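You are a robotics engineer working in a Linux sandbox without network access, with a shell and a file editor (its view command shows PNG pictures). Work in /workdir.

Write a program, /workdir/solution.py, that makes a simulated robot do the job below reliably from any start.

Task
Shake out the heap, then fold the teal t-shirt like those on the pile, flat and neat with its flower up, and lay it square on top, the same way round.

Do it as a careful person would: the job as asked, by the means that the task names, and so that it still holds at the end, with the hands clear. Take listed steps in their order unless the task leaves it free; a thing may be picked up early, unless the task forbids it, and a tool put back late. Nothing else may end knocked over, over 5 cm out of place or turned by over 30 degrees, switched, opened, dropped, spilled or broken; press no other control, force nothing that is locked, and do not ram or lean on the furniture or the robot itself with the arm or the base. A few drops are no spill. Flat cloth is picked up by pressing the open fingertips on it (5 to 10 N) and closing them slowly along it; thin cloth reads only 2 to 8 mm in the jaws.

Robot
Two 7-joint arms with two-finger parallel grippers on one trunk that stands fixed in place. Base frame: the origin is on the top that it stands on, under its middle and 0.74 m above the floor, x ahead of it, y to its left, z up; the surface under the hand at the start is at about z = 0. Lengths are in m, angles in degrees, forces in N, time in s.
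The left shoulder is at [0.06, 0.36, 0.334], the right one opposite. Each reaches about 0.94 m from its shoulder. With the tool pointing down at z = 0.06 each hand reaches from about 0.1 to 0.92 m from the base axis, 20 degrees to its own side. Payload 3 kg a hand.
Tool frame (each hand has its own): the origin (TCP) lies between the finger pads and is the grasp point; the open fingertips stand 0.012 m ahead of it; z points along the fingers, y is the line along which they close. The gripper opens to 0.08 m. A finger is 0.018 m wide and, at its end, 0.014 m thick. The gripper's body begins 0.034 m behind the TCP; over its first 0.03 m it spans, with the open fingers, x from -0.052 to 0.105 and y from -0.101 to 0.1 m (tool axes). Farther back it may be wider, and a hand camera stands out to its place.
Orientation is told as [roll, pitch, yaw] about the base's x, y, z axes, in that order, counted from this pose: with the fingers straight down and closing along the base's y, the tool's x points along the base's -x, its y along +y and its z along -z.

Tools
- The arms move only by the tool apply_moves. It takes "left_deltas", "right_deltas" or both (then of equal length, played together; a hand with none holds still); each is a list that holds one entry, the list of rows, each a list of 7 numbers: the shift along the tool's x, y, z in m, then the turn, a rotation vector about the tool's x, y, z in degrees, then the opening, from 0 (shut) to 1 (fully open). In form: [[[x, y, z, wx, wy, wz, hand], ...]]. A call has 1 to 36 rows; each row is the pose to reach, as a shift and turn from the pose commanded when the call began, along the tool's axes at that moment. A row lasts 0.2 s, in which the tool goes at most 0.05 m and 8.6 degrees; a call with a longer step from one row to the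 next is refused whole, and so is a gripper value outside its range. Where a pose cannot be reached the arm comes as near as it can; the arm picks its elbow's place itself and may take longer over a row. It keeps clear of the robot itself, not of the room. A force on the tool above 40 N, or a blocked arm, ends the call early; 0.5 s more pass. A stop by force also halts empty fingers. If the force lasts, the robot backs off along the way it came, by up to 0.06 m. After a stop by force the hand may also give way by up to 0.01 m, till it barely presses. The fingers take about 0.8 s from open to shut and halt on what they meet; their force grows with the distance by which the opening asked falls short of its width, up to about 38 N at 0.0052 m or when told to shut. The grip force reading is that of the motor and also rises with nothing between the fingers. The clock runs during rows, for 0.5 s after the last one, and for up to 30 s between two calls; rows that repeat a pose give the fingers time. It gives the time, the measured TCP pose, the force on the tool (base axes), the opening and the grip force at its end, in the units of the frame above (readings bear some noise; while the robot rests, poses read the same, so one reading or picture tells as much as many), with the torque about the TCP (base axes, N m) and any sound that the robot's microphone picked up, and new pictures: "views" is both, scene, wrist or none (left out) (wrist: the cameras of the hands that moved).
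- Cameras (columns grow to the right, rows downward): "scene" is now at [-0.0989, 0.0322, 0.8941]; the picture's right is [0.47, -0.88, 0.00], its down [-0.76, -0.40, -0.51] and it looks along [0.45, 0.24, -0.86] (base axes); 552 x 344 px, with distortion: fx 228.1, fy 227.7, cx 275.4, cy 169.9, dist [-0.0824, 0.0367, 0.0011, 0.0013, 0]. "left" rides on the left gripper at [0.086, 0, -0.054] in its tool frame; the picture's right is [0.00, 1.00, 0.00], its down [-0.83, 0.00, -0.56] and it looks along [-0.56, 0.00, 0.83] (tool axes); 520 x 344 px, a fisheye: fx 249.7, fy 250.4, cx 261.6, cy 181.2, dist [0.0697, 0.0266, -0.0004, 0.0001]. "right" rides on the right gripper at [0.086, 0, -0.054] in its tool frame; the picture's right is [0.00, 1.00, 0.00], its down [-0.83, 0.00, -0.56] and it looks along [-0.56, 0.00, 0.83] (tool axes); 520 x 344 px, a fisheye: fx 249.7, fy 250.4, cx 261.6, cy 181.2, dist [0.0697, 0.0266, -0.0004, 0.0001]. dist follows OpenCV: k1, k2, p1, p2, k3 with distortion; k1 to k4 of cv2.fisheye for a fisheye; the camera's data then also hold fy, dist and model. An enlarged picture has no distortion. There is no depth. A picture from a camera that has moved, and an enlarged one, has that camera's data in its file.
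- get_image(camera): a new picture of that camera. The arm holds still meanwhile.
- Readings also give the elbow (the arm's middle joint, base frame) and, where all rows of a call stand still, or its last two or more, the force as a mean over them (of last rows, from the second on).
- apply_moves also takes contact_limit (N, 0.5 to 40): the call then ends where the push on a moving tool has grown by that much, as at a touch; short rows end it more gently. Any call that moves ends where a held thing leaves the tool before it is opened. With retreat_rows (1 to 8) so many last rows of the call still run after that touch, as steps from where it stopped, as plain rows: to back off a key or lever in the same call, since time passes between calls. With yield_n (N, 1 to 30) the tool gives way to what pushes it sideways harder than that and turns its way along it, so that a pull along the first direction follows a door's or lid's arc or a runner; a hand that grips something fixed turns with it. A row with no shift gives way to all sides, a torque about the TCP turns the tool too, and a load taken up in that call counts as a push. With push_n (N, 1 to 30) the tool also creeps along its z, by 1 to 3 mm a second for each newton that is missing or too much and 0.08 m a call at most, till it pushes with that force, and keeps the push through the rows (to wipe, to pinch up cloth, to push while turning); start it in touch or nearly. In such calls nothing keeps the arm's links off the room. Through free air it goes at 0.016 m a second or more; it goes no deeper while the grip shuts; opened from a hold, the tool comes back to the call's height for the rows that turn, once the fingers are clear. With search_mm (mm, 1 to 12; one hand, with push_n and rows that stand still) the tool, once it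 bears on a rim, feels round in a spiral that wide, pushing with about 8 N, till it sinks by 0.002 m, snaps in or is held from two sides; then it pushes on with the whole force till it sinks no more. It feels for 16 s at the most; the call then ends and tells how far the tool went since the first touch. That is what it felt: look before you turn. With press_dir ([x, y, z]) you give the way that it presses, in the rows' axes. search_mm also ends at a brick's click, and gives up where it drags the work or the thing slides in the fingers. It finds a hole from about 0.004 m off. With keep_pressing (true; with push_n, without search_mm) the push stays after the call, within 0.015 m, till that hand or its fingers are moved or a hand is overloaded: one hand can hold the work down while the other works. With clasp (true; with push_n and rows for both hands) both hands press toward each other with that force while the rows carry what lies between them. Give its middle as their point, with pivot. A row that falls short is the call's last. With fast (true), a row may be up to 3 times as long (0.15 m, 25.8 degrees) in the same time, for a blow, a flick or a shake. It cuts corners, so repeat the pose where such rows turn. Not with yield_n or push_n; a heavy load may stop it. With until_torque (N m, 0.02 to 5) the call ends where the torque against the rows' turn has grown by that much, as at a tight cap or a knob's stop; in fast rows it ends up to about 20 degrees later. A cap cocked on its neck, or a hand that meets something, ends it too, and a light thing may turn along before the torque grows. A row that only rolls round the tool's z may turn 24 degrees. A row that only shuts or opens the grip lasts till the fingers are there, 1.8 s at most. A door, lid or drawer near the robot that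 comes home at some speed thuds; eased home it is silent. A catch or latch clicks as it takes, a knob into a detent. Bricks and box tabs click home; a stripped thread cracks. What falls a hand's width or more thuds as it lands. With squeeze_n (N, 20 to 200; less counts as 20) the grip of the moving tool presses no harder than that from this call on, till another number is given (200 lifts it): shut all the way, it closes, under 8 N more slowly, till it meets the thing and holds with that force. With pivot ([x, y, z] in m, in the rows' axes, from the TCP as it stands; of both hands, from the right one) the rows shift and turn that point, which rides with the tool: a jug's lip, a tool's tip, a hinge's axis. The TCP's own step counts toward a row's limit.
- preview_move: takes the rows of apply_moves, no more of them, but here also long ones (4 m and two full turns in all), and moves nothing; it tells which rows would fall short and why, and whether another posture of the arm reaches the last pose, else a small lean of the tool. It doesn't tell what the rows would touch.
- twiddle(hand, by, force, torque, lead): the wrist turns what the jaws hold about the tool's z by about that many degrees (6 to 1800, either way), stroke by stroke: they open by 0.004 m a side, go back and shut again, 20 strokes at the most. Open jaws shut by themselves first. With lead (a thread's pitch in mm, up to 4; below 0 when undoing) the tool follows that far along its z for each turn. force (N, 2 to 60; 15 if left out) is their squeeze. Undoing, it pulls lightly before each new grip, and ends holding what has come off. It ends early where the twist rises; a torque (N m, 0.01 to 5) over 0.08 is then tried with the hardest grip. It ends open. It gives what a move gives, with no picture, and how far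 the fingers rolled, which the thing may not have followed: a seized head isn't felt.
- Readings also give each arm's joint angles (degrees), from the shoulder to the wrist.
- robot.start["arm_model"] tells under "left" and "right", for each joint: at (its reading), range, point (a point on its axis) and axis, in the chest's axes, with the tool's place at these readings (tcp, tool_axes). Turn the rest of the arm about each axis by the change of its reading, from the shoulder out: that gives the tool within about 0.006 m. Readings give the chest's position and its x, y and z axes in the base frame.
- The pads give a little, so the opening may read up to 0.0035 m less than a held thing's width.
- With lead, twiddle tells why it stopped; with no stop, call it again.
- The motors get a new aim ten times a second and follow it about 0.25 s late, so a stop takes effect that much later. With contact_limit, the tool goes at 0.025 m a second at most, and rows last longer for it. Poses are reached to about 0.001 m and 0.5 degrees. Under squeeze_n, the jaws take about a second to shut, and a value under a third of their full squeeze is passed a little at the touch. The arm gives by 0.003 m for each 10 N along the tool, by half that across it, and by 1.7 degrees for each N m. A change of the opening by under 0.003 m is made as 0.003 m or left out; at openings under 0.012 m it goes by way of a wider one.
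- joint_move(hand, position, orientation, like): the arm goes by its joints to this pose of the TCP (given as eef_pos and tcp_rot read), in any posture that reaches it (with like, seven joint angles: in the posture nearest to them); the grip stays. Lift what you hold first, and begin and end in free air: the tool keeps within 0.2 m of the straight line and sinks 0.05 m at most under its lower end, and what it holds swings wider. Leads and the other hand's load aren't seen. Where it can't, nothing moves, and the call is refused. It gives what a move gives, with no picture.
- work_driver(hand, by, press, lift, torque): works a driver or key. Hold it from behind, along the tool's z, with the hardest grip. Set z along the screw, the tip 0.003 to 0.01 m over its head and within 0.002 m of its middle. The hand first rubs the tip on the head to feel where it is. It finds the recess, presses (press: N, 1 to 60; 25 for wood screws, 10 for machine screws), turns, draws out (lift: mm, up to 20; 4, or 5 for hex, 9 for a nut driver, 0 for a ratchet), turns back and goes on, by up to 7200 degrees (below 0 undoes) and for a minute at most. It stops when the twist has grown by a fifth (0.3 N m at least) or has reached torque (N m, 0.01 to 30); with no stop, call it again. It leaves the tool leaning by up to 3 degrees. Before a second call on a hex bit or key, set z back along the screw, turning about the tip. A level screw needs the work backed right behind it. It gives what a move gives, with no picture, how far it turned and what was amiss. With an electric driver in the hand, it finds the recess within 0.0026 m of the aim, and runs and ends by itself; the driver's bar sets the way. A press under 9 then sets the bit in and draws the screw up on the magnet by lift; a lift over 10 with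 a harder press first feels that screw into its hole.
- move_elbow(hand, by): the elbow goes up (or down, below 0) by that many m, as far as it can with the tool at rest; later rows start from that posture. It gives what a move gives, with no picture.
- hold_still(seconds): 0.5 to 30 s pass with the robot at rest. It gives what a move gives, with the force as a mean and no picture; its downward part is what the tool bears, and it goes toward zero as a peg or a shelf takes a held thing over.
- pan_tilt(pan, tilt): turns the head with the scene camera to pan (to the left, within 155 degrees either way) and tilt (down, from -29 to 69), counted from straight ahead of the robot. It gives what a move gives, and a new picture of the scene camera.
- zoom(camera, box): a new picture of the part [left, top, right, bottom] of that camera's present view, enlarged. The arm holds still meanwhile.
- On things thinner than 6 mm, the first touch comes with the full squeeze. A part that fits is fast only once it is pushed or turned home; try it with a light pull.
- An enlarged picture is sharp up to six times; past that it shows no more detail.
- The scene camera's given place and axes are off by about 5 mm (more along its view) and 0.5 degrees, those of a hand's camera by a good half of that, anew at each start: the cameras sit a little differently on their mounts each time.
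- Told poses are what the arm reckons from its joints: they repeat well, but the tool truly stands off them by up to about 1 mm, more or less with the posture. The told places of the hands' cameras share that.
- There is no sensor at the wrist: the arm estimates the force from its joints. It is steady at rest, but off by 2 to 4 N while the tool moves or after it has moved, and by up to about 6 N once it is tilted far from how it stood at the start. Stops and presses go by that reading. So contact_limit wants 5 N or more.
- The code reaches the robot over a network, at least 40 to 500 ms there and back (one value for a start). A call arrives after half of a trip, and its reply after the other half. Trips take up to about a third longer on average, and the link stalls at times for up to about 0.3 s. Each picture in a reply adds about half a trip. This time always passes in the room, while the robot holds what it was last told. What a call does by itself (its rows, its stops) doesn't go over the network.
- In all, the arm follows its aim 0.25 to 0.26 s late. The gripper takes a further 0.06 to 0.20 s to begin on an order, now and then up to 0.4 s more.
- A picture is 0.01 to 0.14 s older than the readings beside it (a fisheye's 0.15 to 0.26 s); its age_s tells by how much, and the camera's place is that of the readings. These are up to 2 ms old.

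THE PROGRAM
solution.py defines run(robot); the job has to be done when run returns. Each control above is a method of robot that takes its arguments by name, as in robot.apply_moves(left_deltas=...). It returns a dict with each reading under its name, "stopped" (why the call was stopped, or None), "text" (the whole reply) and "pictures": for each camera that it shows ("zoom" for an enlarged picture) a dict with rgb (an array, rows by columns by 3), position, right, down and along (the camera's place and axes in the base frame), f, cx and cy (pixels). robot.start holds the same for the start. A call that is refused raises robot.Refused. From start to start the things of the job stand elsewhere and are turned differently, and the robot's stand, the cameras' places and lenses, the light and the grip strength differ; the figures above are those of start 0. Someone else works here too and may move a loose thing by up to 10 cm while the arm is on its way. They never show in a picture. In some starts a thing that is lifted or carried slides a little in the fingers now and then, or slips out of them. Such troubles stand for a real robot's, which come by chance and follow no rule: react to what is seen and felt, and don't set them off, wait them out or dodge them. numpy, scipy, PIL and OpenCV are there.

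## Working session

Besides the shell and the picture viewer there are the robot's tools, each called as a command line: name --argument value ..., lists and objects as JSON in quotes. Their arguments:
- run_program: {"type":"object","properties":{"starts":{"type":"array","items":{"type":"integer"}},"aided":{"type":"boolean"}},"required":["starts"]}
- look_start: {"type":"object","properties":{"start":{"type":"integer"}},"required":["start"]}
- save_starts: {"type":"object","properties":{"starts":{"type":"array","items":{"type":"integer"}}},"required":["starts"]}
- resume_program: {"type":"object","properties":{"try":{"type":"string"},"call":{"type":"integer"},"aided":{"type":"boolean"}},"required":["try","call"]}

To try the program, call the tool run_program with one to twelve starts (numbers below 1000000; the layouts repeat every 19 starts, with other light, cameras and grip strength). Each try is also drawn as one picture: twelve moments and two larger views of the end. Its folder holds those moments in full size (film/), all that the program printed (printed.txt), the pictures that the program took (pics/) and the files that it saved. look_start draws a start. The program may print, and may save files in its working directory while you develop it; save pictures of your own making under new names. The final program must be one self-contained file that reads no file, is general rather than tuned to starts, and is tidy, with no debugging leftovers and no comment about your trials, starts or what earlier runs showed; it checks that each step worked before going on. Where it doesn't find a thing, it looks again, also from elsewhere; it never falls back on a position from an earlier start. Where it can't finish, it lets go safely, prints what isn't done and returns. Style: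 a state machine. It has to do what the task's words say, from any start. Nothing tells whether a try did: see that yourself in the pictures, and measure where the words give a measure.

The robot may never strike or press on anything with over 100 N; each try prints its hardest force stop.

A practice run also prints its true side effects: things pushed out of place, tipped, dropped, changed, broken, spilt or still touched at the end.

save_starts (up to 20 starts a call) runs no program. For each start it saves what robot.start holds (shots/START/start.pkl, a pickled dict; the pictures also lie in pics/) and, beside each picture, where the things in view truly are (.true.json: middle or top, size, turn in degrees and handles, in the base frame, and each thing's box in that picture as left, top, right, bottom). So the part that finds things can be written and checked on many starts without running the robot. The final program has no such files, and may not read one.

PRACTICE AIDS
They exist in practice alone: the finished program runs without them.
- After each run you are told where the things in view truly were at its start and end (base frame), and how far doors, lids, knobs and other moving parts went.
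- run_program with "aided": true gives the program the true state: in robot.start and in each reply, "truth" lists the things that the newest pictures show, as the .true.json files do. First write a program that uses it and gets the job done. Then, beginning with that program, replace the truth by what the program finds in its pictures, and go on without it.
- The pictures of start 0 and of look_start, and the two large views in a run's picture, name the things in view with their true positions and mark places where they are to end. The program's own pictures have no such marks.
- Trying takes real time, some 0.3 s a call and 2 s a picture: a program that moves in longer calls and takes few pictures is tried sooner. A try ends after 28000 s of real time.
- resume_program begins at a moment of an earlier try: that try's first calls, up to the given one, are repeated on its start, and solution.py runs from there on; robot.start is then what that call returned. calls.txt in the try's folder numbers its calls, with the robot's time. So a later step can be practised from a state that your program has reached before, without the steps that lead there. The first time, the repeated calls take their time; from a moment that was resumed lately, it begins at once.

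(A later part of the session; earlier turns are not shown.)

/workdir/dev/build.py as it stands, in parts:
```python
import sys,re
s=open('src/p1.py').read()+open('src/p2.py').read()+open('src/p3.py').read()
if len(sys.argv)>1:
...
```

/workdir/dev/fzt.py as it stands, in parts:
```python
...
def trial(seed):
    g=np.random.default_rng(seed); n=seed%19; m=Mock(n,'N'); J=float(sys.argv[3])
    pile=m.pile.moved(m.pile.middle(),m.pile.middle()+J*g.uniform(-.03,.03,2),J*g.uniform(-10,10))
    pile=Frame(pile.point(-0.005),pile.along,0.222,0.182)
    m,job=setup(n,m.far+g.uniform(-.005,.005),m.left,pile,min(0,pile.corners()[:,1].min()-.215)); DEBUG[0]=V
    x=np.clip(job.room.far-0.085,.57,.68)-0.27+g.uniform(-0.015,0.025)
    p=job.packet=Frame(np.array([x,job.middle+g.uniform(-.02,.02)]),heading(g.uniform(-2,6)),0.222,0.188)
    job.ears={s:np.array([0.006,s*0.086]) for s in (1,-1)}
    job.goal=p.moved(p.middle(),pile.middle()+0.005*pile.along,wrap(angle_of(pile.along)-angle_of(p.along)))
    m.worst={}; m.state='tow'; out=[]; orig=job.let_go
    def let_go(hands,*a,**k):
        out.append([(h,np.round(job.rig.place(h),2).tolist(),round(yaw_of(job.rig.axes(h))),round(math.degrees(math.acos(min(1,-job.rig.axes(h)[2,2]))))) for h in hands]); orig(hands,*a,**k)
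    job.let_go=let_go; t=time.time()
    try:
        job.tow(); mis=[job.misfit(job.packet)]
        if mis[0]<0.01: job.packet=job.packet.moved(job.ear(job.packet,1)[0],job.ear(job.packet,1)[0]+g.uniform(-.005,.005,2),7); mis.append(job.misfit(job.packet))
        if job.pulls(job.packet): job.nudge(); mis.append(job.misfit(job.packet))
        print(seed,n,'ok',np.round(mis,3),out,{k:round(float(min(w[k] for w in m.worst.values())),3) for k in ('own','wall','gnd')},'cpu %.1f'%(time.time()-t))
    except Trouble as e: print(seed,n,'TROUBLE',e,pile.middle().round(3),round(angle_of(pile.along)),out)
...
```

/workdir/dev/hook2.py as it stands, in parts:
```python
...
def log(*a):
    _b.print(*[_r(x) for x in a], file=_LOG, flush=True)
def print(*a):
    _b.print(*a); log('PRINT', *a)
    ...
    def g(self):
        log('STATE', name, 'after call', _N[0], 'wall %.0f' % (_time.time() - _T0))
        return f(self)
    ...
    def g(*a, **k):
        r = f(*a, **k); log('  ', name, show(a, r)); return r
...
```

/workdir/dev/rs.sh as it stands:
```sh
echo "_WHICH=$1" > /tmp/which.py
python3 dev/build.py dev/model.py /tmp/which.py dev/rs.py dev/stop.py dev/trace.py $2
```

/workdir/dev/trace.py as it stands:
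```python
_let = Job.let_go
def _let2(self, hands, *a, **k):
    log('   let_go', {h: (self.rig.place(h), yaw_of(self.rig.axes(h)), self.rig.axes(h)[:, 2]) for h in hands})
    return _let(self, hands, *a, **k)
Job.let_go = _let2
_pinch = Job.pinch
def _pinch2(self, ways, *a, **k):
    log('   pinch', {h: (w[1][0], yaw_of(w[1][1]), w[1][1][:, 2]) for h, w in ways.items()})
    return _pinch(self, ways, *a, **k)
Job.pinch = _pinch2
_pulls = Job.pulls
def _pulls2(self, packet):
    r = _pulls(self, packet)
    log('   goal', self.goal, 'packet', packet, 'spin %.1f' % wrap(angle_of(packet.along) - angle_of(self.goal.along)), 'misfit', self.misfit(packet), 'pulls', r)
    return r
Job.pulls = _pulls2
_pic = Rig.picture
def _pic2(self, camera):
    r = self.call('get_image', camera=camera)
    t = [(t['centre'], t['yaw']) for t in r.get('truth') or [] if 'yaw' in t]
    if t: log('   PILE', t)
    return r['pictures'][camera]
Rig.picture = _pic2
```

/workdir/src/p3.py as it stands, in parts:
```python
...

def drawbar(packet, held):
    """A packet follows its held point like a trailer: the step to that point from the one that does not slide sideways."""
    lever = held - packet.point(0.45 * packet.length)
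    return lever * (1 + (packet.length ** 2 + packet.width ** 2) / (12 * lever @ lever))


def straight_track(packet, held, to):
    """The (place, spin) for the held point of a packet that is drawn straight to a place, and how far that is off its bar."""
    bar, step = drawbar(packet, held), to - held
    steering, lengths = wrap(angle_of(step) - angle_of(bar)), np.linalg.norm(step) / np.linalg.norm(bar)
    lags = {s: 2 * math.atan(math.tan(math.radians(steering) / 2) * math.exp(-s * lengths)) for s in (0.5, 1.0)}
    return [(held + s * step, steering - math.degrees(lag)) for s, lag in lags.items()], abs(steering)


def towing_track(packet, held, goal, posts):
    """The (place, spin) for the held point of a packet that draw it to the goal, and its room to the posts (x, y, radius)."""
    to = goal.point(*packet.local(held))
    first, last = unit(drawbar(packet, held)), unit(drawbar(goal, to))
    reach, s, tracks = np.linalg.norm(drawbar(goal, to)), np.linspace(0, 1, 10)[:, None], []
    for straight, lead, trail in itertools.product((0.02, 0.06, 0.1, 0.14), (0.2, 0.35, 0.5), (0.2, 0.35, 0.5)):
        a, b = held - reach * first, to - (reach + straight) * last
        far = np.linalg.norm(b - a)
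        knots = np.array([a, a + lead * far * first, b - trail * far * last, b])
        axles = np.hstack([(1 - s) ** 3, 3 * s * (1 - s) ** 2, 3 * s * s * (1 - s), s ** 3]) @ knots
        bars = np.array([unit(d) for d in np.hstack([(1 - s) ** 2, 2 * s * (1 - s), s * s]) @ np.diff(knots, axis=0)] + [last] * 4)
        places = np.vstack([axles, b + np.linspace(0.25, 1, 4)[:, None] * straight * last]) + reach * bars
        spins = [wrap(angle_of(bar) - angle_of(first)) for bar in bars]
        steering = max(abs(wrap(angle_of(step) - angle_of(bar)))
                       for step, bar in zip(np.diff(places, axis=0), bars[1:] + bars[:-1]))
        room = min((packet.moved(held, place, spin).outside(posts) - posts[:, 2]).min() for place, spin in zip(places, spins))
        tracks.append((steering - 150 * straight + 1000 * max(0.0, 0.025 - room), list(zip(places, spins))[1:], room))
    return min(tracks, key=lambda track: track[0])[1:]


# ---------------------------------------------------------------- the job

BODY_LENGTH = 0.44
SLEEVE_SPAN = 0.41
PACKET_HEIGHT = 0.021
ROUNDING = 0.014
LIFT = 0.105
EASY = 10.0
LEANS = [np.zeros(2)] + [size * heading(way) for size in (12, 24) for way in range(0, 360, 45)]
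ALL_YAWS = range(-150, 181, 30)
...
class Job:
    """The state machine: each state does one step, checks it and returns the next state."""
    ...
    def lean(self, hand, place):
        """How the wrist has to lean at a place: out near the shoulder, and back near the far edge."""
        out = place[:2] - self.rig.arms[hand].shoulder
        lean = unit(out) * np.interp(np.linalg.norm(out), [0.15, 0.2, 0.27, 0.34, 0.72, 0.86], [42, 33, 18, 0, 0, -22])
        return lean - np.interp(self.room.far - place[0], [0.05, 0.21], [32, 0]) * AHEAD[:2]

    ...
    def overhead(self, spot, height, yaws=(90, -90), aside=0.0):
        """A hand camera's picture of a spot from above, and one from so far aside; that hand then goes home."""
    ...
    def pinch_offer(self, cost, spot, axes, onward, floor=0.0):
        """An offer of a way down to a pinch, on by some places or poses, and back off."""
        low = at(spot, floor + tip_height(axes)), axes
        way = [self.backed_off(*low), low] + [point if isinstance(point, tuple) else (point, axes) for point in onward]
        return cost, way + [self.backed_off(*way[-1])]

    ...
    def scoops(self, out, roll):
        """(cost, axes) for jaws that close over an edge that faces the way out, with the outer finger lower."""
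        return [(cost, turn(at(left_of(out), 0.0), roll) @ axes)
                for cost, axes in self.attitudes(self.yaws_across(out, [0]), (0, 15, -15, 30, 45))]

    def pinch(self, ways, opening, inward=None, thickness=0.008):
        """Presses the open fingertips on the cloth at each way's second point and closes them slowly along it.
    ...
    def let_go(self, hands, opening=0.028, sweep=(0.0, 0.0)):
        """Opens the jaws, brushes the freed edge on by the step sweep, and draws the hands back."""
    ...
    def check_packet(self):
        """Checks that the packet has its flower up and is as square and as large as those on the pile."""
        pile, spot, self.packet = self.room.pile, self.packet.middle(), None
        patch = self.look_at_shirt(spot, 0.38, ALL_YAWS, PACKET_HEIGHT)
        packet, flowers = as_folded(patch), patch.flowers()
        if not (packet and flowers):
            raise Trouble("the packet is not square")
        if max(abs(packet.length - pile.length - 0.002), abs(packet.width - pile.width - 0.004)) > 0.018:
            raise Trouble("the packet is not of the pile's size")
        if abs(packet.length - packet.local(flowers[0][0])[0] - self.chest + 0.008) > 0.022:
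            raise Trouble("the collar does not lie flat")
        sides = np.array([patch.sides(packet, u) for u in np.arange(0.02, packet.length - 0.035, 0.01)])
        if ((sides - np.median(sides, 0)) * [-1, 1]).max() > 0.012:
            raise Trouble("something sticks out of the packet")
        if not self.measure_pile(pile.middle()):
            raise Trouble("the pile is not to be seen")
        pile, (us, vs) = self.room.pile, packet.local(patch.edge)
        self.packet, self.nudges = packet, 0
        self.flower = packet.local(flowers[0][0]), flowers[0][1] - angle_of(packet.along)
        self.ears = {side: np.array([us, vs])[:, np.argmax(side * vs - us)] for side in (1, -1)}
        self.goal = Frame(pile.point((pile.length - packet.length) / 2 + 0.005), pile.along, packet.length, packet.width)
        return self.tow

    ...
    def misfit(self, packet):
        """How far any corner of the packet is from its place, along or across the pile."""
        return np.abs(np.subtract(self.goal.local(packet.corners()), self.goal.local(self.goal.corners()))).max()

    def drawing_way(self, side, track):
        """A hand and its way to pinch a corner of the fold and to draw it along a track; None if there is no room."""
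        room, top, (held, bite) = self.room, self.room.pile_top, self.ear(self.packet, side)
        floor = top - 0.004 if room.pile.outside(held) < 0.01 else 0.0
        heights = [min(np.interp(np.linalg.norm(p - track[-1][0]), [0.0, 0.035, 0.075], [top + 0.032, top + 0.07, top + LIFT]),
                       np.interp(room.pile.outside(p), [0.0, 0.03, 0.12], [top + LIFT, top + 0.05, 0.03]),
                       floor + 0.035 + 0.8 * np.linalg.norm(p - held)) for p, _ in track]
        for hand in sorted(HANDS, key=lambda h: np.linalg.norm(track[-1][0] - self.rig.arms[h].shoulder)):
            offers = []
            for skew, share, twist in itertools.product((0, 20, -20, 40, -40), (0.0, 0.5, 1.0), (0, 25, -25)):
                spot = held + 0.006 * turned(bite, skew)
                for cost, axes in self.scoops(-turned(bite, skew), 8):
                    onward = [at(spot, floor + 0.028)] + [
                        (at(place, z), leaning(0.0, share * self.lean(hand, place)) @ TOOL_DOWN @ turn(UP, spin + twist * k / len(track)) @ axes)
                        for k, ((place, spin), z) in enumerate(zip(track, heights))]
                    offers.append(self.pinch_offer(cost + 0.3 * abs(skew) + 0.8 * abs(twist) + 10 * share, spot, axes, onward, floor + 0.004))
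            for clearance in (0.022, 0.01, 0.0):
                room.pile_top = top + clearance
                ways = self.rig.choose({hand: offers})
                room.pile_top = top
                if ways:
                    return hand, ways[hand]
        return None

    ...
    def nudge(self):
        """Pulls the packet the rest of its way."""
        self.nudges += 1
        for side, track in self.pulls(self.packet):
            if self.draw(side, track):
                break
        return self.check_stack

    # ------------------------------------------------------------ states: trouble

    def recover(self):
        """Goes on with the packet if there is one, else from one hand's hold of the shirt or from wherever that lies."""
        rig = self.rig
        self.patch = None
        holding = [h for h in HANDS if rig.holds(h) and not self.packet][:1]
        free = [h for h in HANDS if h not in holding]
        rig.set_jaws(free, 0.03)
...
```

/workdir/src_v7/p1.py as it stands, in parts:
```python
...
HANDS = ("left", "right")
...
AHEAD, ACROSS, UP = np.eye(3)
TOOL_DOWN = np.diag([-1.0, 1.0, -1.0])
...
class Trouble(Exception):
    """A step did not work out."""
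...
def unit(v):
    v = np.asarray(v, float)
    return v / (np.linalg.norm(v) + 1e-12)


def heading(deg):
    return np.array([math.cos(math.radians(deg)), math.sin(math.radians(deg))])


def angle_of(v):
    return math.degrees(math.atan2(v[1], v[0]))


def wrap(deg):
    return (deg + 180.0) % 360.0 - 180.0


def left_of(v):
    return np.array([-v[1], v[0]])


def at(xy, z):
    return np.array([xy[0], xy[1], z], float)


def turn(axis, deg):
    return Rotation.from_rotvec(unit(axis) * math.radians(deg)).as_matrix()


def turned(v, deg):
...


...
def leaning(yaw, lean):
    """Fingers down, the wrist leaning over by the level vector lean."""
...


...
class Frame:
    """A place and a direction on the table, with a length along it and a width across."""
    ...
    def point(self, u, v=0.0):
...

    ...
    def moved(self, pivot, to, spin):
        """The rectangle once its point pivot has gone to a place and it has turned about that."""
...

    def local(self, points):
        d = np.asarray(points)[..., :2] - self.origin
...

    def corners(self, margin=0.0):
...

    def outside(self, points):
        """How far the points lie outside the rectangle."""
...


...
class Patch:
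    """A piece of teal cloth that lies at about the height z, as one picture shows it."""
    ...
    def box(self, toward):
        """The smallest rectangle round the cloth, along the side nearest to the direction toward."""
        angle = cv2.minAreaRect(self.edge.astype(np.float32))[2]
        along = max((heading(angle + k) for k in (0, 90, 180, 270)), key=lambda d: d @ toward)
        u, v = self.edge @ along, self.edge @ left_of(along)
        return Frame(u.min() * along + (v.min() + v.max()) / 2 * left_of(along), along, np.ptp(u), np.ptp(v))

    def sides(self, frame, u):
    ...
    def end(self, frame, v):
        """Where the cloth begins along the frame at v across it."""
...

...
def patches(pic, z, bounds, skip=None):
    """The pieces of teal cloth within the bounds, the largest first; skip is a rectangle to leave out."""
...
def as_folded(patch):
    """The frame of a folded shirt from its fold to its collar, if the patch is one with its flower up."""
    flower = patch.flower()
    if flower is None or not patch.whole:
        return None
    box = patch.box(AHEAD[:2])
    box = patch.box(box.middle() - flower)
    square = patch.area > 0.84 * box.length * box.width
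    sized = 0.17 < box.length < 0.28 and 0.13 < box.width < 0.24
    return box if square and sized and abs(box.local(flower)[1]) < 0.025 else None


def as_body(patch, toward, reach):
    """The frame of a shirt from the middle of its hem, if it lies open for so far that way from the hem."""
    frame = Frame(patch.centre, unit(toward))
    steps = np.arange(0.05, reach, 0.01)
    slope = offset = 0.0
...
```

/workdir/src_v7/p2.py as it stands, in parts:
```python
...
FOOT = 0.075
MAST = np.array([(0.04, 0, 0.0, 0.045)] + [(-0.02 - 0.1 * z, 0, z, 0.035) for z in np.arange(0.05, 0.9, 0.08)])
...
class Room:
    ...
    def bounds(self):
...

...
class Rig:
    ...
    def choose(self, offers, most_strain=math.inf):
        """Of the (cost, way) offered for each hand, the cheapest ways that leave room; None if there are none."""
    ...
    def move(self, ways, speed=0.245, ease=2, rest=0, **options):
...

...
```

View /workdir/pics/m.png

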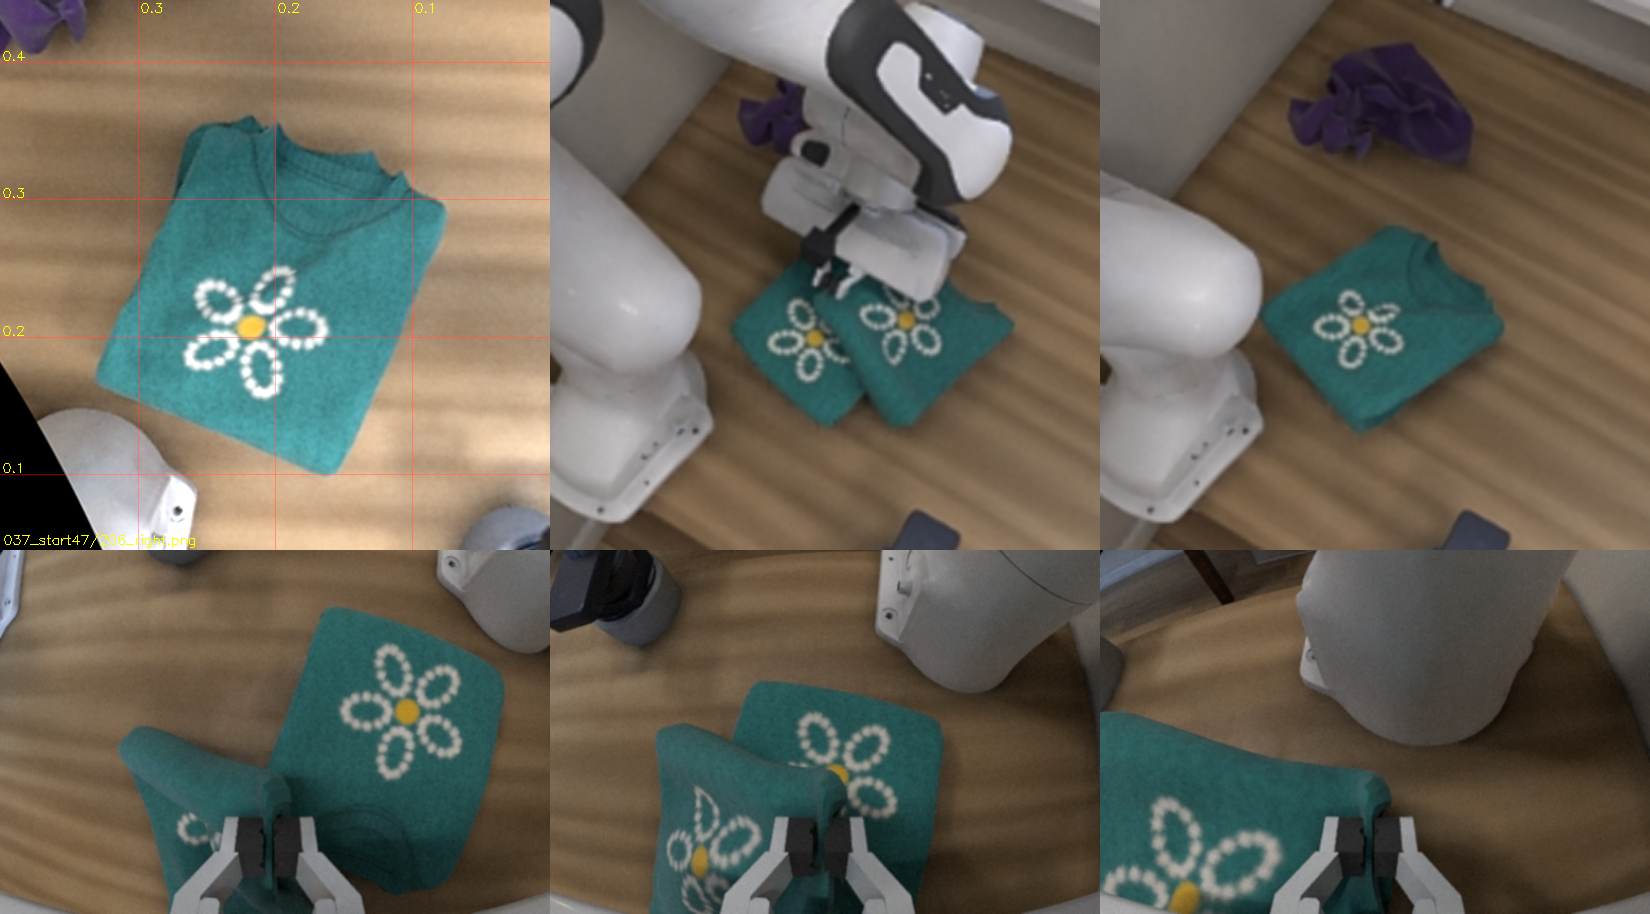

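```bash
cd /workdir && python3 - <<'EOF'
s=open('src/p3.py').read()
a=s.index('def drawbar'); b=s.index('# ---------------------------------------------------------------- the job')
s=s[:a]+'''def drawbar(packet, held):
    """A packet follows its held point like a trailer: the step to that point from the one that does not slide sideways."""
    lever = held - packet.point(0.45 * packet.length)
    return lever * (1 + (packet.length ** 2 + packet.width ** 2) / (12 * lever @ lever))


def trailing(bar, places):
    """A packet's spin at each of the places after the first that its held point passes, and the hardest steering."""
    way, spins, steering = angle_of(bar), [], 0.0
    for step in np.diff(places, axis=0):
        off = wrap(angle_of(step) - way)
        way += off - math.degrees(2 * math.atan(math.tan(math.radians(off) / 2) * math.exp(-math.hypot(*step) / math.hypot(*bar))))
        spins.append(way - angle_of(bar))
        steering = max(steering, abs(off))
    return spins, steering


def towing_track(packet, held, goal, posts, far):
    """The (place, spin) for the held point of a packet that draw it to the goal, and its room to posts (x, y, radius).

    The packet is to end up straight also if it follows more promptly, as it does with its front lifted.
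    """
    to, wanted = goal.point(*packet.local(held)), wrap(angle_of(goal.along) - angle_of(packet.along))
    bar, distance = drawbar(packet, held), np.linalg.norm(to - held)
    s, tracks = 1 - np.linspace(1, 0, 13)[:, None] ** 1.2, []
    for first, last, lead, trail in itertools.product(range(-50, 51, 10), range(-30, 31, 5), (0.2, 0.45), (0.25, 0.45, 0.65)):
        knots = [held, held + lead * distance * turned(unit(bar), first), to - trail * distance * turned(unit(bar), wanted + last), to]
        places = np.hstack([(1 - s) ** 3, 3 * s * (1 - s) ** 2, 3 * s * s * (1 - s), s ** 3]) @ knots
        (spins, steering), (prompt, _) = trailing(bar, places), trailing(0.6 * bar, places)
        error = max(abs(spins[-1] - wanted), abs(prompt[-1] - wanted))
        tracks.append((5 * error + 0.2 * steering + max(0.0, steering - 45), list(zip(places[1:], spins))))
    best = math.inf, None, 0.0
    for cost, track in sorted(tracks, key=lambda t: t[0]):
        if cost > best[0]:
            break
        frames = [packet.moved(held, *point) for point in track]
        room = min(min((f.outside(posts) - posts[:, 2]).min(), far - f.corners()[:, 0].max()) for f in frames)
        best = min(best, (cost + 1000 * max(0.0, 0.02 - room), track, room), key=lambda t: t[0])
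    return best[1:]


'''+s[b:]
s=s.replace('LIFT = 0.105\n','').replace('top + LIFT','top + 0.105')
a=s.index('        pile, (us, vs) = self.room.pile, packet.local(patch.edge)'); b=s.index('    # ------------------------------------------------------------ states: trouble')
s=s[:a]+'''        pile, edge = self.room.pile, np.column_stack(packet.local(patch.edge))
        self.packet, self.nudges = packet, 0
        self.flower = packet.local(flowers[0][0]), flowers[0][1] - angle_of(packet.along)
        self.ears = {side: (edge[np.argmax(edge @ [-1, side])], -45 * side) for side in (1, -1)}
        self.ears.update({2 * side: ((0.15, patch.sides(packet, 0.15)[side > 0]), -90 * side) for side in (1, -1)})
        self.goal = Frame(pile.point((pile.length - packet.length) / 2 + 0.005), pile.along, packet.length, packet.width)
        return self.tow

    # ------------------------------------------------------------ states: stacking

    def ear(self, packet, name):
        """A point by which the jaws can hold the packet, and the way into it: at the fold (1, -1) or a side (2, -2)."""
        place, angle = self.ears[name]
        bite = turned(packet.along, angle)
        return packet.point(*place) + 0.011 * bite, bite

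    def misfits(self, packet):
        """How far the corners of the packet are from their places, along and across the pile."""
        return np.abs(np.subtract(self.goal.local(packet.corners()), self.goal.local(self.goal.corners())))

    def drawing_way(self, ear, track):
        """A hand and its way to pinch the packet by an ear and to draw it along a track; None if there is no room.

        On the way the ear is held high, so that the packet comes onto the pile without pushing it along.
        """
        room, top, (held, bite) = self.room, self.room.pile_top, self.ear(self.packet, ear)
        floor = top - 0.004 if room.pile.outside(held) < 0.01 else 0.0
        heights = [min(np.interp(np.linalg.norm(p - track[-1][0]), [0.0, 0.075], [top + 0.03, top + 0.105]),
                       np.interp(room.pile.outside(p), [0.0, 0.03, 0.12], [top + 0.105, top + 0.05, 0.03]),
                       floor + 0.028 + 0.6 * np.linalg.norm(p - held)) for p, _ in track]
        for hand in sorted(HANDS, key=lambda h: np.linalg.norm(track[-1][0] - self.rig.arms[h].shoulder)):
            offers = []
            for skew, share, twist in itertools.product((0, 20, -20, 40, -40), (0.0, 0.5, 1.0), (0, 25, -25)):
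                spot = held + 0.006 * turned(bite, skew)
                for cost, axes in self.scoops(-turned(bite, skew), 8):
                    onward = [at(spot, floor + 0.028)] + [
                        (at(place, z), leaning(0.0, share * self.lean(hand, place)) @ TOOL_DOWN @ turn(UP, spin + twist * k / len(track)) @ axes)
                        for k, ((place, spin), z) in enumerate(zip(track, heights))]
                    offers.append(self.pinch_offer(cost + 0.3 * abs(skew) + 0.8 * abs(twist) + 10 * share, spot, axes, onward, floor + 0.004))
            for clearance in (0.022, 0.01, 0.0):
                room.pile_top = top + clearance
                ways = self.rig.choose({hand: offers})
                room.pile_top = top
                if ways:
                    return hand, ways[hand]
        return None

    def draw(self, ear, track):
        """Draws the packet along a track by an ear; tells whether there was room for that."""
        rig, packet, (held, bite) = self.rig, self.packet, self.ear(self.packet, ear)
        hand, way = self.drawing_way(ear, track) or (None, None)
        if hand is None:
            return False
        self.pinch({hand: way}, 0.045, 0.018 * bite, 0.016)
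        try:
            rig.move({hand: way[2:-1]}, speed=0.15)
        finally:
            place, spin = min([(held, 0.0)] + track, key=lambda point: np.linalg.norm(point[0] - rig.place(hand)[:2]))
            self.packet = packet.moved(held, place, spin)
        self.let_go([hand], 0.04)
        return True

    def tow(self):
        """Draws the packet onto the pile by the corner of its fold that points there.

        Where the robot's feet are in the way, it stops short by as much as a pull on the other corner will make good.
        """
        packet, goal = self.packet, self.goal
        side = int(np.sign(packet.local(goal.middle())[1]))
        posts = np.array([at(arm.shoulder, FOOT) for arm in self.rig.arms.values()] + [MAST[0, [0, 1, 3]]])
        pull = unit(drawbar(goal, self.ear(goal, -side)[0]))
        for short in (0.0, 0.04, 0.07, 0.1, 0.125):
            stage = goal.moved(goal.origin, goal.origin - short * pull + 0.005 * goal.along, 0.0)
            track, room = towing_track(packet, self.ear(packet, side)[0], stage, posts, self.room.far)
            if room > -0.005 and self.draw(side, track):
                return self.check_stack
        raise Trouble("there is no room to bring the packet to the pile")

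    def check_stack(self):
        """Finds the packet on the pile by its flower, and checks that it lies square with nothing sticking out."""
        packet, top, (place, petal) = self.packet, self.room.pile_top, self.flower
        self.packet, expected = None, packet.point(*place)
        pic = self.overhead(at(expected, top), 0.38, ALL_YAWS)[0]
        stack = min(patches(pic, top + 0.01, self.room.bounds()), key=lambda p: np.linalg.norm(p.centre - expected))
        flowers = [f for f in Patch(pic, stack.outline, top + PACKET_HEIGHT).flowers() if np.linalg.norm(f[0] - expected) < 0.06]
        if not flowers:
            raise Trouble("the flower does not lie smooth")
        middle, spin = min(flowers, key=lambda f: np.linalg.norm(f[0] - expected))
        packet = packet.moved(expected, middle + 0.005 * packet.along, (spin - petal - angle_of(packet.along) + 36) % 72 - 36)
        if self.nudges < 3 and self.misfits(packet).max() > 0.019 and self.pulls(packet):
            self.packet = packet
            return self.nudge
        if self.misfits(packet).max() > 0.03 or self.goal.outside(stack.edge).max() > 0.03:
            self.stackings += 1
            raise Trouble("the packet does not lie square on the pile")
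        return None

    def pulls(self, packet):
        """The (ear, track) of straight pulls that would bring the packet clearly nearer to its place, the best first."""
        found = []
        for ear in self.ears:
            held, options = self.ear(packet, ear)[0], []
            bar = drawbar(packet, held)
            for steering, length in itertools.product(range(-50, 51, 10), np.arange(0.01, 0.2 if abs(ear) == 1 else 0.055, 0.005)):
                places = held + np.linspace(0, length, 5)[:, None] * turned(unit(bar), steering)
                track = list(zip(places[1:], trailing(bar, places)[0]))
                options.append((np.linalg.norm(self.misfits(packet.moved(held, *track[-1]))), ear, track))
            found.append(min(options, key=lambda option: option[0]))
        return [pull[1:] for pull in sorted(found) if pull[0] < 0.75 * np.linalg.norm(self.misfits(packet))]

    def nudge(self):
        """Pulls the packet the rest of its way."""
        self.nudges += 1
        if not any(self.draw(*pull) for pull in self.pulls(self.packet)):
            self.nudges = 3
        return self.check_stack

'''+s[b:]
open('src/p3.py','w').write(s)

s=open('src/p1.py').read()
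s=s.replace('''        angle = cv2.minAreaRect(self.edge.astype(np.float32))[2]
        along = max((heading(angle + k) for k in (0, 90, 180, 270)), key=lambda d: d @ toward)
        u, v''','''        angle = cv2.minAreaRect(self.edge.astype(np.float32))[2]
        return self.box_along(max((heading(angle + k) for k in (0, 90, 180, 270)), key=lambda d: d @ toward))

    def box_along(self, along):
        u, v''')
s=s.replace('''    square = patch.area > 0.84 * box.length * box.width
    sized = 0.17 < box.length < 0.28 and 0.13 < box.width < 0.24
    return box if square and sized and abs(box.local(flower)[1]) < 0.025 else None
''','''    square = patch.area > 0.84 * box.length * box.width
    sized = 0.17 < box.length < 0.28 and 0.13 < box.width < 0.24
    if not (square and sized and abs(box.local(flower)[1]) < 0.025):
        return None
    us, vs = np.linspace(0.02, box.length - 0.04, 12), np.linspace(-0.05, 0.05, 6)
    sides = np.polyfit(us, [np.mean(patch.sides(box, u)) for u in us], 1)[0]
    fold = np.polyfit(vs, [patch.end(box, v) for v in vs], 1)[0]
    return patch.box_along(unit(box.along + (0.7 * sides - 0.3 * fold) * left_of(box.along)))
''')
open('src/p1.py','w').write(s)

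s=open('dev/fzt.py').read()
s=s.replace("job.ears={s:np.array([0.006,s*0.086]) for s in (1,-1)}","job.ears={s:(np.array([0.006,s*0.086]),-45*s) for s in (1,-1)}; job.ears.update({2*s:((0.15,s*.092),-90*s) for s in (1,-1)})")
a=s.index("        job.tow(); mis"); b=s.index("        print(seed,n,'ok'")
s=s[:a]+'''        _d=job.draw
        def draw(e,tr):
            r=_d(e,tr)
            if r: out[-1]=(e,round(float(np.linalg.norm(np.diff([t[0] for t in tr],axis=0),axis=1).sum()),3),out[-1][0][0][0],*out[-1][0][1:])
            return r
        job.draw=draw
        job.tow(); M=lambda:job.misfits(job.packet).max(); mis=[M()]
        job.packet=job.packet.moved(job.ear(job.packet,1)[0],job.ear(job.packet,1)[0]+g.uniform(-.005,.005,2),15 if mis[0]>0.03 else (8,-8)[seed//19%2]); mis.append(M())
        while job.nudges<3 and M()>0.019 and job.pulls(job.packet): job.nudge(); mis.append(M())
'''+s[b:]
open('dev/fzt.py','w').write(s)
s=open('dev/trace.py').read()
s=s.replace("self.misfit(packet), 'pulls', r)","self.misfits(packet).max(), 'pulls', [(e, t[-1]) for e, t in r])")
s+='''_mis = Job.misfits
def _mis2(self, packet):
    import sys
    if sys._getframe(1).f_code.co_name == 'check_stack': log('   STACK', packet, 'goal', self.goal, 'misfit', _mis(self, packet).max())
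    return _mis(self, packet)
Job.misfits = _mis2
_draw = Job.draw
def _draw2(self, ear, track):
    log('   draw', ear, [(p, round(s)) for p, s in track])
    return _draw(self, ear, track)
Job.draw = _draw2
'''
open('dev/trace.py','w').write(s)
EOF
(python3 dev/fzt.py 0 19 0 & python3 dev/fzt.py 19 38 0; wait) | sort -n
```

```text
0 0 ok [0.035 0.088 0.01 ] [(1, 0.575, 'l', [0.14, 0.68, 0.07], 8, 19), (-1, 0.064, 'l', [0.05, 0.52, 0.07], 78, 31)] {'own': 0.022, 'wall': 0.033, 'gnd': 0.037} cpu 2.7
1 1 ok [0.007 0.023 0.018] [(1, 0.517, 'l', [0.18, 0.61, 0.07], 12, 25), (-2, 0.011, 'l', [0.29, 0.42, 0.07], -10, 31)] {'own': 0.098, 'wall': 0.092, 'gnd': 0.04} cpu 5.8
2 2 ok [0.015 0.013] [(1, 0.556, 'l', [0.13, 0.59, 0.07], 47, 31)] {'own': 0.112, 'wall': 0.066, 'gnd': 0.033} cpu 1.2
3 3 ok [0.005 0.027 0.008] [(1, 0.614, 'l', [0.11, 0.65, 0.07], 14, 35), (-1, 0.019, 'l', [0.07, 0.5, 0.07], 86, 46)] {'own': 0.027, 'wall': 0.045, 'gnd': 0.023} cpu 2.8
4 4 ok [0.035 0.085 0.014] [(1, 0.638, 'l', [0.08, 0.68, 0.07], -6, 20), (-1, 0.06, 'l', [0.01, 0.5, 0.07], 88, 46)] {'own': 0.05, 'wall': 0.036, 'gnd': 0.02} cpu 3.2
5 5 ok [0.026 0.003] [(1, 0.617, 'l', [0.15, 0.6, 0.07], 53, 31)] {'own': 0.096, 'wall': 0.041, 'gnd': 0.034} cpu 1.5
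6 6 ok [0.006 0.033 0.008] [(1, 0.408, 'l', [0.12, 0.26, 0.07], -80, 55), (-1, 0.022, 'l', [0.09, 0.11, 0.07], -51, 31)] {'own': 0.03, 'wall': 0.053, 'gnd': 0.018} cpu 3.0
7 7 ok [0.014 0.022 0.001] [(1, 0.417, 'l', [0.09, 0.2, 0.07], -81, 46), (-1, 0.015, 'l', [0.14, 0.05, 0.07], -27, 17)] {'own': 0.056, 'wall': 0.05, 'gnd': 0.027} cpu 2.3
8 8 ok [0.016 0.015] [(1, 0.607, 'l', [0.09, 0.64, 0.07], 25, 31)] {'own': 0.124, 'wall': 0.056, 'gnd': 0.041} cpu 1.4
9 9 ok [0.008 0.038 0.003] [(1, 0.401, 'l', [0.16, 0.3, 0.07], -10, 54), (-1, 0.026, 'l', [0.11, 0.15, 0.07], -63, 45)] {'own': 0.033, 'wall': 0.052, 'gnd': 0.019} cpu 2.9
10 10 ok [0.009 0.036 0.006] [(1, 0.41, 'l', [0.16, 0.25, 0.07], -15, 46), (-1, 0.026, 'l', [0.1, 0.11, 0.07], -45, 31)] {'own': 0.038, 'wall': 0.04, 'gnd': 0.027} cpu 2.4
11 11 ok [0.011 0.022 0.011] [(1, 0.518, 'l', [0.17, 0.61, 0.07], 16, 25), (-2, 0.011, 'l', [0.29, 0.43, 0.07], -6, 31)] {'own': 0.104, 'wall': 0.084, 'gnd': 0.041} cpu 6.1
12 12 ok [0.011 0.023 0.008] [(1, 0.38, 'l', [0.15, 0.24, 0.07], -92, 46), (-1, 0.015, 'l', [0.16, 0.08, 0.07], -38, 17)] {'own': 0.054, 'wall': 0.053, 'gnd': 0.029} cpu 2.2
13 13 ok [0.008 0.026 0.009] [(1, 0.605, 'l', [0.1, 0.65, 0.07], 18, 22), (-1, 0.015, 'l', [0.08, 0.5, 0.07], 91, 46)] {'own': 0.026, 'wall': 0.05, 'gnd': 0.023} cpu 3.1
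14 14 ok [0.005 0.029 0.004] [(1, 0.358, 'l', [0.15, 0.23, 0.07], -98, 45), (-1, 0.022, 'l', [0.14, 0.08, 0.07], -46, 17)] {'own': 0.053, 'wall': 0.053, 'gnd': 0.03} cpu 2.2
15 15 ok [0.098 0.141 0.009] [(1, 0.616, 'l', [0.2, 0.71, 0.06], -26, 17), (-1, 0.12, 'l', [-0.01, 0.54, 0.07], 70, 46)] {'own': 0.082, 'wall': 0.024, 'gnd': 0.012} cpu 3.6
16 16 ok [0.005 0.032 0.003] [(1, 0.379, 'l', [0.14, 0.21, 0.07], -102, 45), (-1, 0.022, 'l', [0.12, 0.05, 0.07], -31, 17)] {'own': 0.059, 'wall': 0.051, 'gnd': 0.031} cpu 2.4
17 17 ok [0.007 0.025 0.018] [(1, 0.585, 'l', [0.09, 0.66, 0.07], 15, 34), (-2, 0.015, 'l', [0.21, 0.48, 0.07], -7, 46)] {'own': 0.073, 'wall': 0.035, 'gnd': 0.033} cpu 6.4
18 18 ok [0.005 0.028 0.006] [(1, 0.55, 'l', [0.19, 0.61, 0.07], 28, 38), (-1, 0.019, 'l', [0.14, 0.47, 0.07], 80, 64)] {'own': 0.037, 'wall': 0.047, 'gnd': 0.009} cpu 3.6
19 0 ok [0.035 0.082 0.009] [(1, 0.611, 'l', [0.14, 0.68, 0.07], 7, 19), (-1, 0.06, 'l', [0.05, 0.52, 0.07], 78, 46)] {'own': 0.057, 'wall': 0.033, 'gnd': 0.023} cpu 3.2
20 1 ok [0.007 0.033 0.014] [(1, 0.575, 'l', [0.18, 0.61, 0.07], 31, 31), (2, 0.019, 'l', [0.31, 0.59, 0.07], -16, 17)] {'own': 0.118, 'wall': 0.073, 'gnd': 0.033} cpu 2.2
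21 2 ok [0.015 0.04  0.019 0.002] [(1, 0.545, 'l', [0.13, 0.59, 0.07], -131, 29), (2, 0.022, 'l', [0.26, 0.61, 0.07], 1, 17), (-2, 0.015, 'l', [0.28, 0.45, 0.07], 6, 31)] {'own': 0.082, 'wall': 0.092, 'gnd': 0.032} cpu 3.3
22 3 ok [0.005 0.037 0.009] [(1, 0.595, 'l', [0.11, 0.65, 0.07], 14, 35), (2, 0.022, 'l', [0.24, 0.63, 0.07], -12, 17)] {'own': 0.103, 'wall': 0.044, 'gnd': 0.037} cpu 2.1
23 4 ok [0.035 0.08  0.011] [(1, 0.583, 'l', [0.08, 0.68, 0.07], -7, 20), (-1, 0.056, 'l', [0.01, 0.51, 0.07], 88, 46)] {'own': 0.049, 'wall': 0.037, 'gnd': 0.022} cpu 3.3
24 5 ok [0.022 0.048 0.022 0.004] [(1, 0.611, 'l', [0.15, 0.6, 0.07], 54, 31), (2, 0.03, 'l', [0.27, 0.65, 0.07], 10, 17), (-2, 0.015, 'l', [0.32, 0.49, 0.07], 15, 31)] {'own': 0.096, 'wall': 0.04, 'gnd': 0.032} cpu 3.1
25 6 ok [0.005 0.033 0.007] [(1, 0.379, 'l', [0.12, 0.26, 0.07], -81, 55), (2, 0.019, 'l', [0.25, 0.24, 0.07], -8, 43)] {'own': 0.03, 'wall': 0.053, 'gnd': 0.019} cpu 2.8
26 7 ok [0.013 0.04  0.017] [(1, 0.436, 'l', [0.09, 0.2, 0.07], -80, 46), (2, 0.022, 'l', [0.21, 0.24, 0.07], 14, 41)] {'own': 0.056, 'wall': 0.03, 'gnd': 0.027} cpu 2.3
27 8 ok [0.016 0.047 0.017] [(1, 0.628, 'l', [0.09, 0.64, 0.07], 25, 31), (2, 0.026, 'l', [0.21, 0.65, 0.07], 0, 17)] {'own': 0.106, 'wall': 0.056, 'gnd': 0.041} cpu 2.4
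28 9 ok [0.006 0.027 0.01 ] [(1, 0.381, 'l', [0.16, 0.3, 0.07], -11, 54), (2, 0.015, 'l', [0.29, 0.26, 0.07], -19, 31)] {'own': 0.033, 'wall': 0.051, 'gnd': 0.019} cpu 2.9
29 10 ok [0.007 0.031 0.005] [(1, 0.408, 'l', [0.16, 0.25, 0.07], -15, 46), (2, 0.019, 'l', [0.29, 0.21, 0.07], -22, 31)] {'own': 0.038, 'wall': 0.047, 'gnd': 0.027} cpu 2.4
30 11 ok [0.009 0.039 0.014] [(1, 0.558, 'l', [0.17, 0.61, 0.07], 36, 31), (2, 0.022, 'l', [0.3, 0.6, 0.07], -10, 17)] {'own': 0.112, 'wall': 0.064, 'gnd': 0.034} cpu 2.3
31 12 ok [0.01  0.034 0.017] [(1, 0.396, 'l', [0.15, 0.24, 0.07], -92, 46), (2, 0.019, 'l', [0.28, 0.26, 0.07], 2, 41)] {'own': 0.054, 'wall': 0.053, 'gnd': 0.029} cpu 2.3
32 13 ok [0.005 0.031 0.015] [(1, 0.574, 'l', [0.1, 0.65, 0.07], 19, 22), (2, 0.019, 'l', [0.24, 0.64, 0.07], -8, 17)] {'own': 0.121, 'wall': 0.049, 'gnd': 0.049} cpu 2.4
33 14 ok [0.005 0.037 0.01 ] [(1, 0.363, 'l', [0.15, 0.23, 0.07], -98, 45), (2, 0.022, 'l', [0.28, 0.24, 0.07], -3, 31)] {'own': 0.053, 'wall': 0.053, 'gnd': 0.03} cpu 2.2
34 15 ok [0.08  0.131 0.008] [(1, 0.559, 'l', [0.17, 0.7, 0.07], -6, 46), (-1, 0.109, 'l', [-0.01, 0.56, 0.07], 63, 31)] {'own': 0.055, 'wall': 0.032, 'gnd': 0.027} cpu 3.5
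35 16 ok [0.005 0.027 0.013] [(1, 0.407, 'l', [0.14, 0.21, 0.07], -102, 45), (2, 0.015, 'l', [0.28, 0.2, 0.07], -10, 31)] {'own': 0.059, 'wall': 0.053, 'gnd': 0.031} cpu 2.4
36 17 ok [0.009 0.041 0.011] [(1, 0.578, 'l', [0.09, 0.66, 0.07], 15, 34), (2, 0.022, 'l', [0.22, 0.65, 0.07], -11, 17)] {'own': 0.091, 'wall': 0.036, 'gnd': 0.033} cpu 2.5
37 18 ok [0.005 0.037 0.009] [(1, 0.549, 'l', [0.19, 0.61, 0.07], 27, 31), (2, 0.022, 'l', [0.31, 0.58, 0.07], -19, 17)] {'own': 0.121, 'wall': 0.076, 'gnd': 0.03} cpu 2.5
```

```bash
cd /workdir; ls; ls dev; wc -l src/*.py; cat dev/rs.sh; cat dev/build.py
```

```text
dev
log.txt
pics
runs
shots
solution.py
src
src_v1
src_v2
src_v3
src_v4
src_v5
src_v6
src_v7
start0
tools_summ.py
all.sh
balls.py
base.py
build.py
cam.py
core.py
e1.py
e2.py
e3.py
e4.py
e5.py
e6.py
e7.py
e8.py
e9.py
fz.py
fz2.py
fzt.py
h1.py
hook.py
hook2.py
hull.py
k1.py
k2.py
k3.py
k4.py
k5.py
k6.py
k7.py
k8.py
k9.py
kb.py
kin.py
last.sh
lg.sh
mock.py
model.py
mont.py
r1.py
r2.py
r3.py
r4.py
r5.py
rb.py
rp.py
rs.py
rs.sh
s8.py
s8p.py
sf.py
show.sh
split.py
st.py
st2.py
stop.py
stop2.py
sv.py
t_arm.py
t_hem.py
t_mask.py
t_table.py
tc.py
tops.py
trace.py
tv.py
tw.py
tw2.py
w1.py
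x.py
x1.py
x2.py
  447 src/p1.py
  330 src/p2.py
  834 src/p3.py
 1611 total
echo "_WHICH=$1" > /tmp/which.py
python3 dev/build.py dev/model.py /tmp/which.py dev/rs.py dev/stop.py dev/trace.py $2
import sys,re
s=open('src/p1.py').read()+open('src/p2.py').read()+open('src/p3.py').read()
if len(sys.argv)>1:
    body=s[s.index('# ------------------------------------------------------------ states'):]
    states=[n for n in re.findall(r'    def (\w+)\(self\):',body) if n not in ('find_shirt','hem_from_head','give_up','shoulders')]
    s+='\n_STATES=%r\n'%states+open('dev/hook2.py').read()
    for f in sys.argv[1:]:
        if f!='-': s+=open(f).read()
open('solution.py','w').write(s)
compile(s,'solution.py','exec')
```

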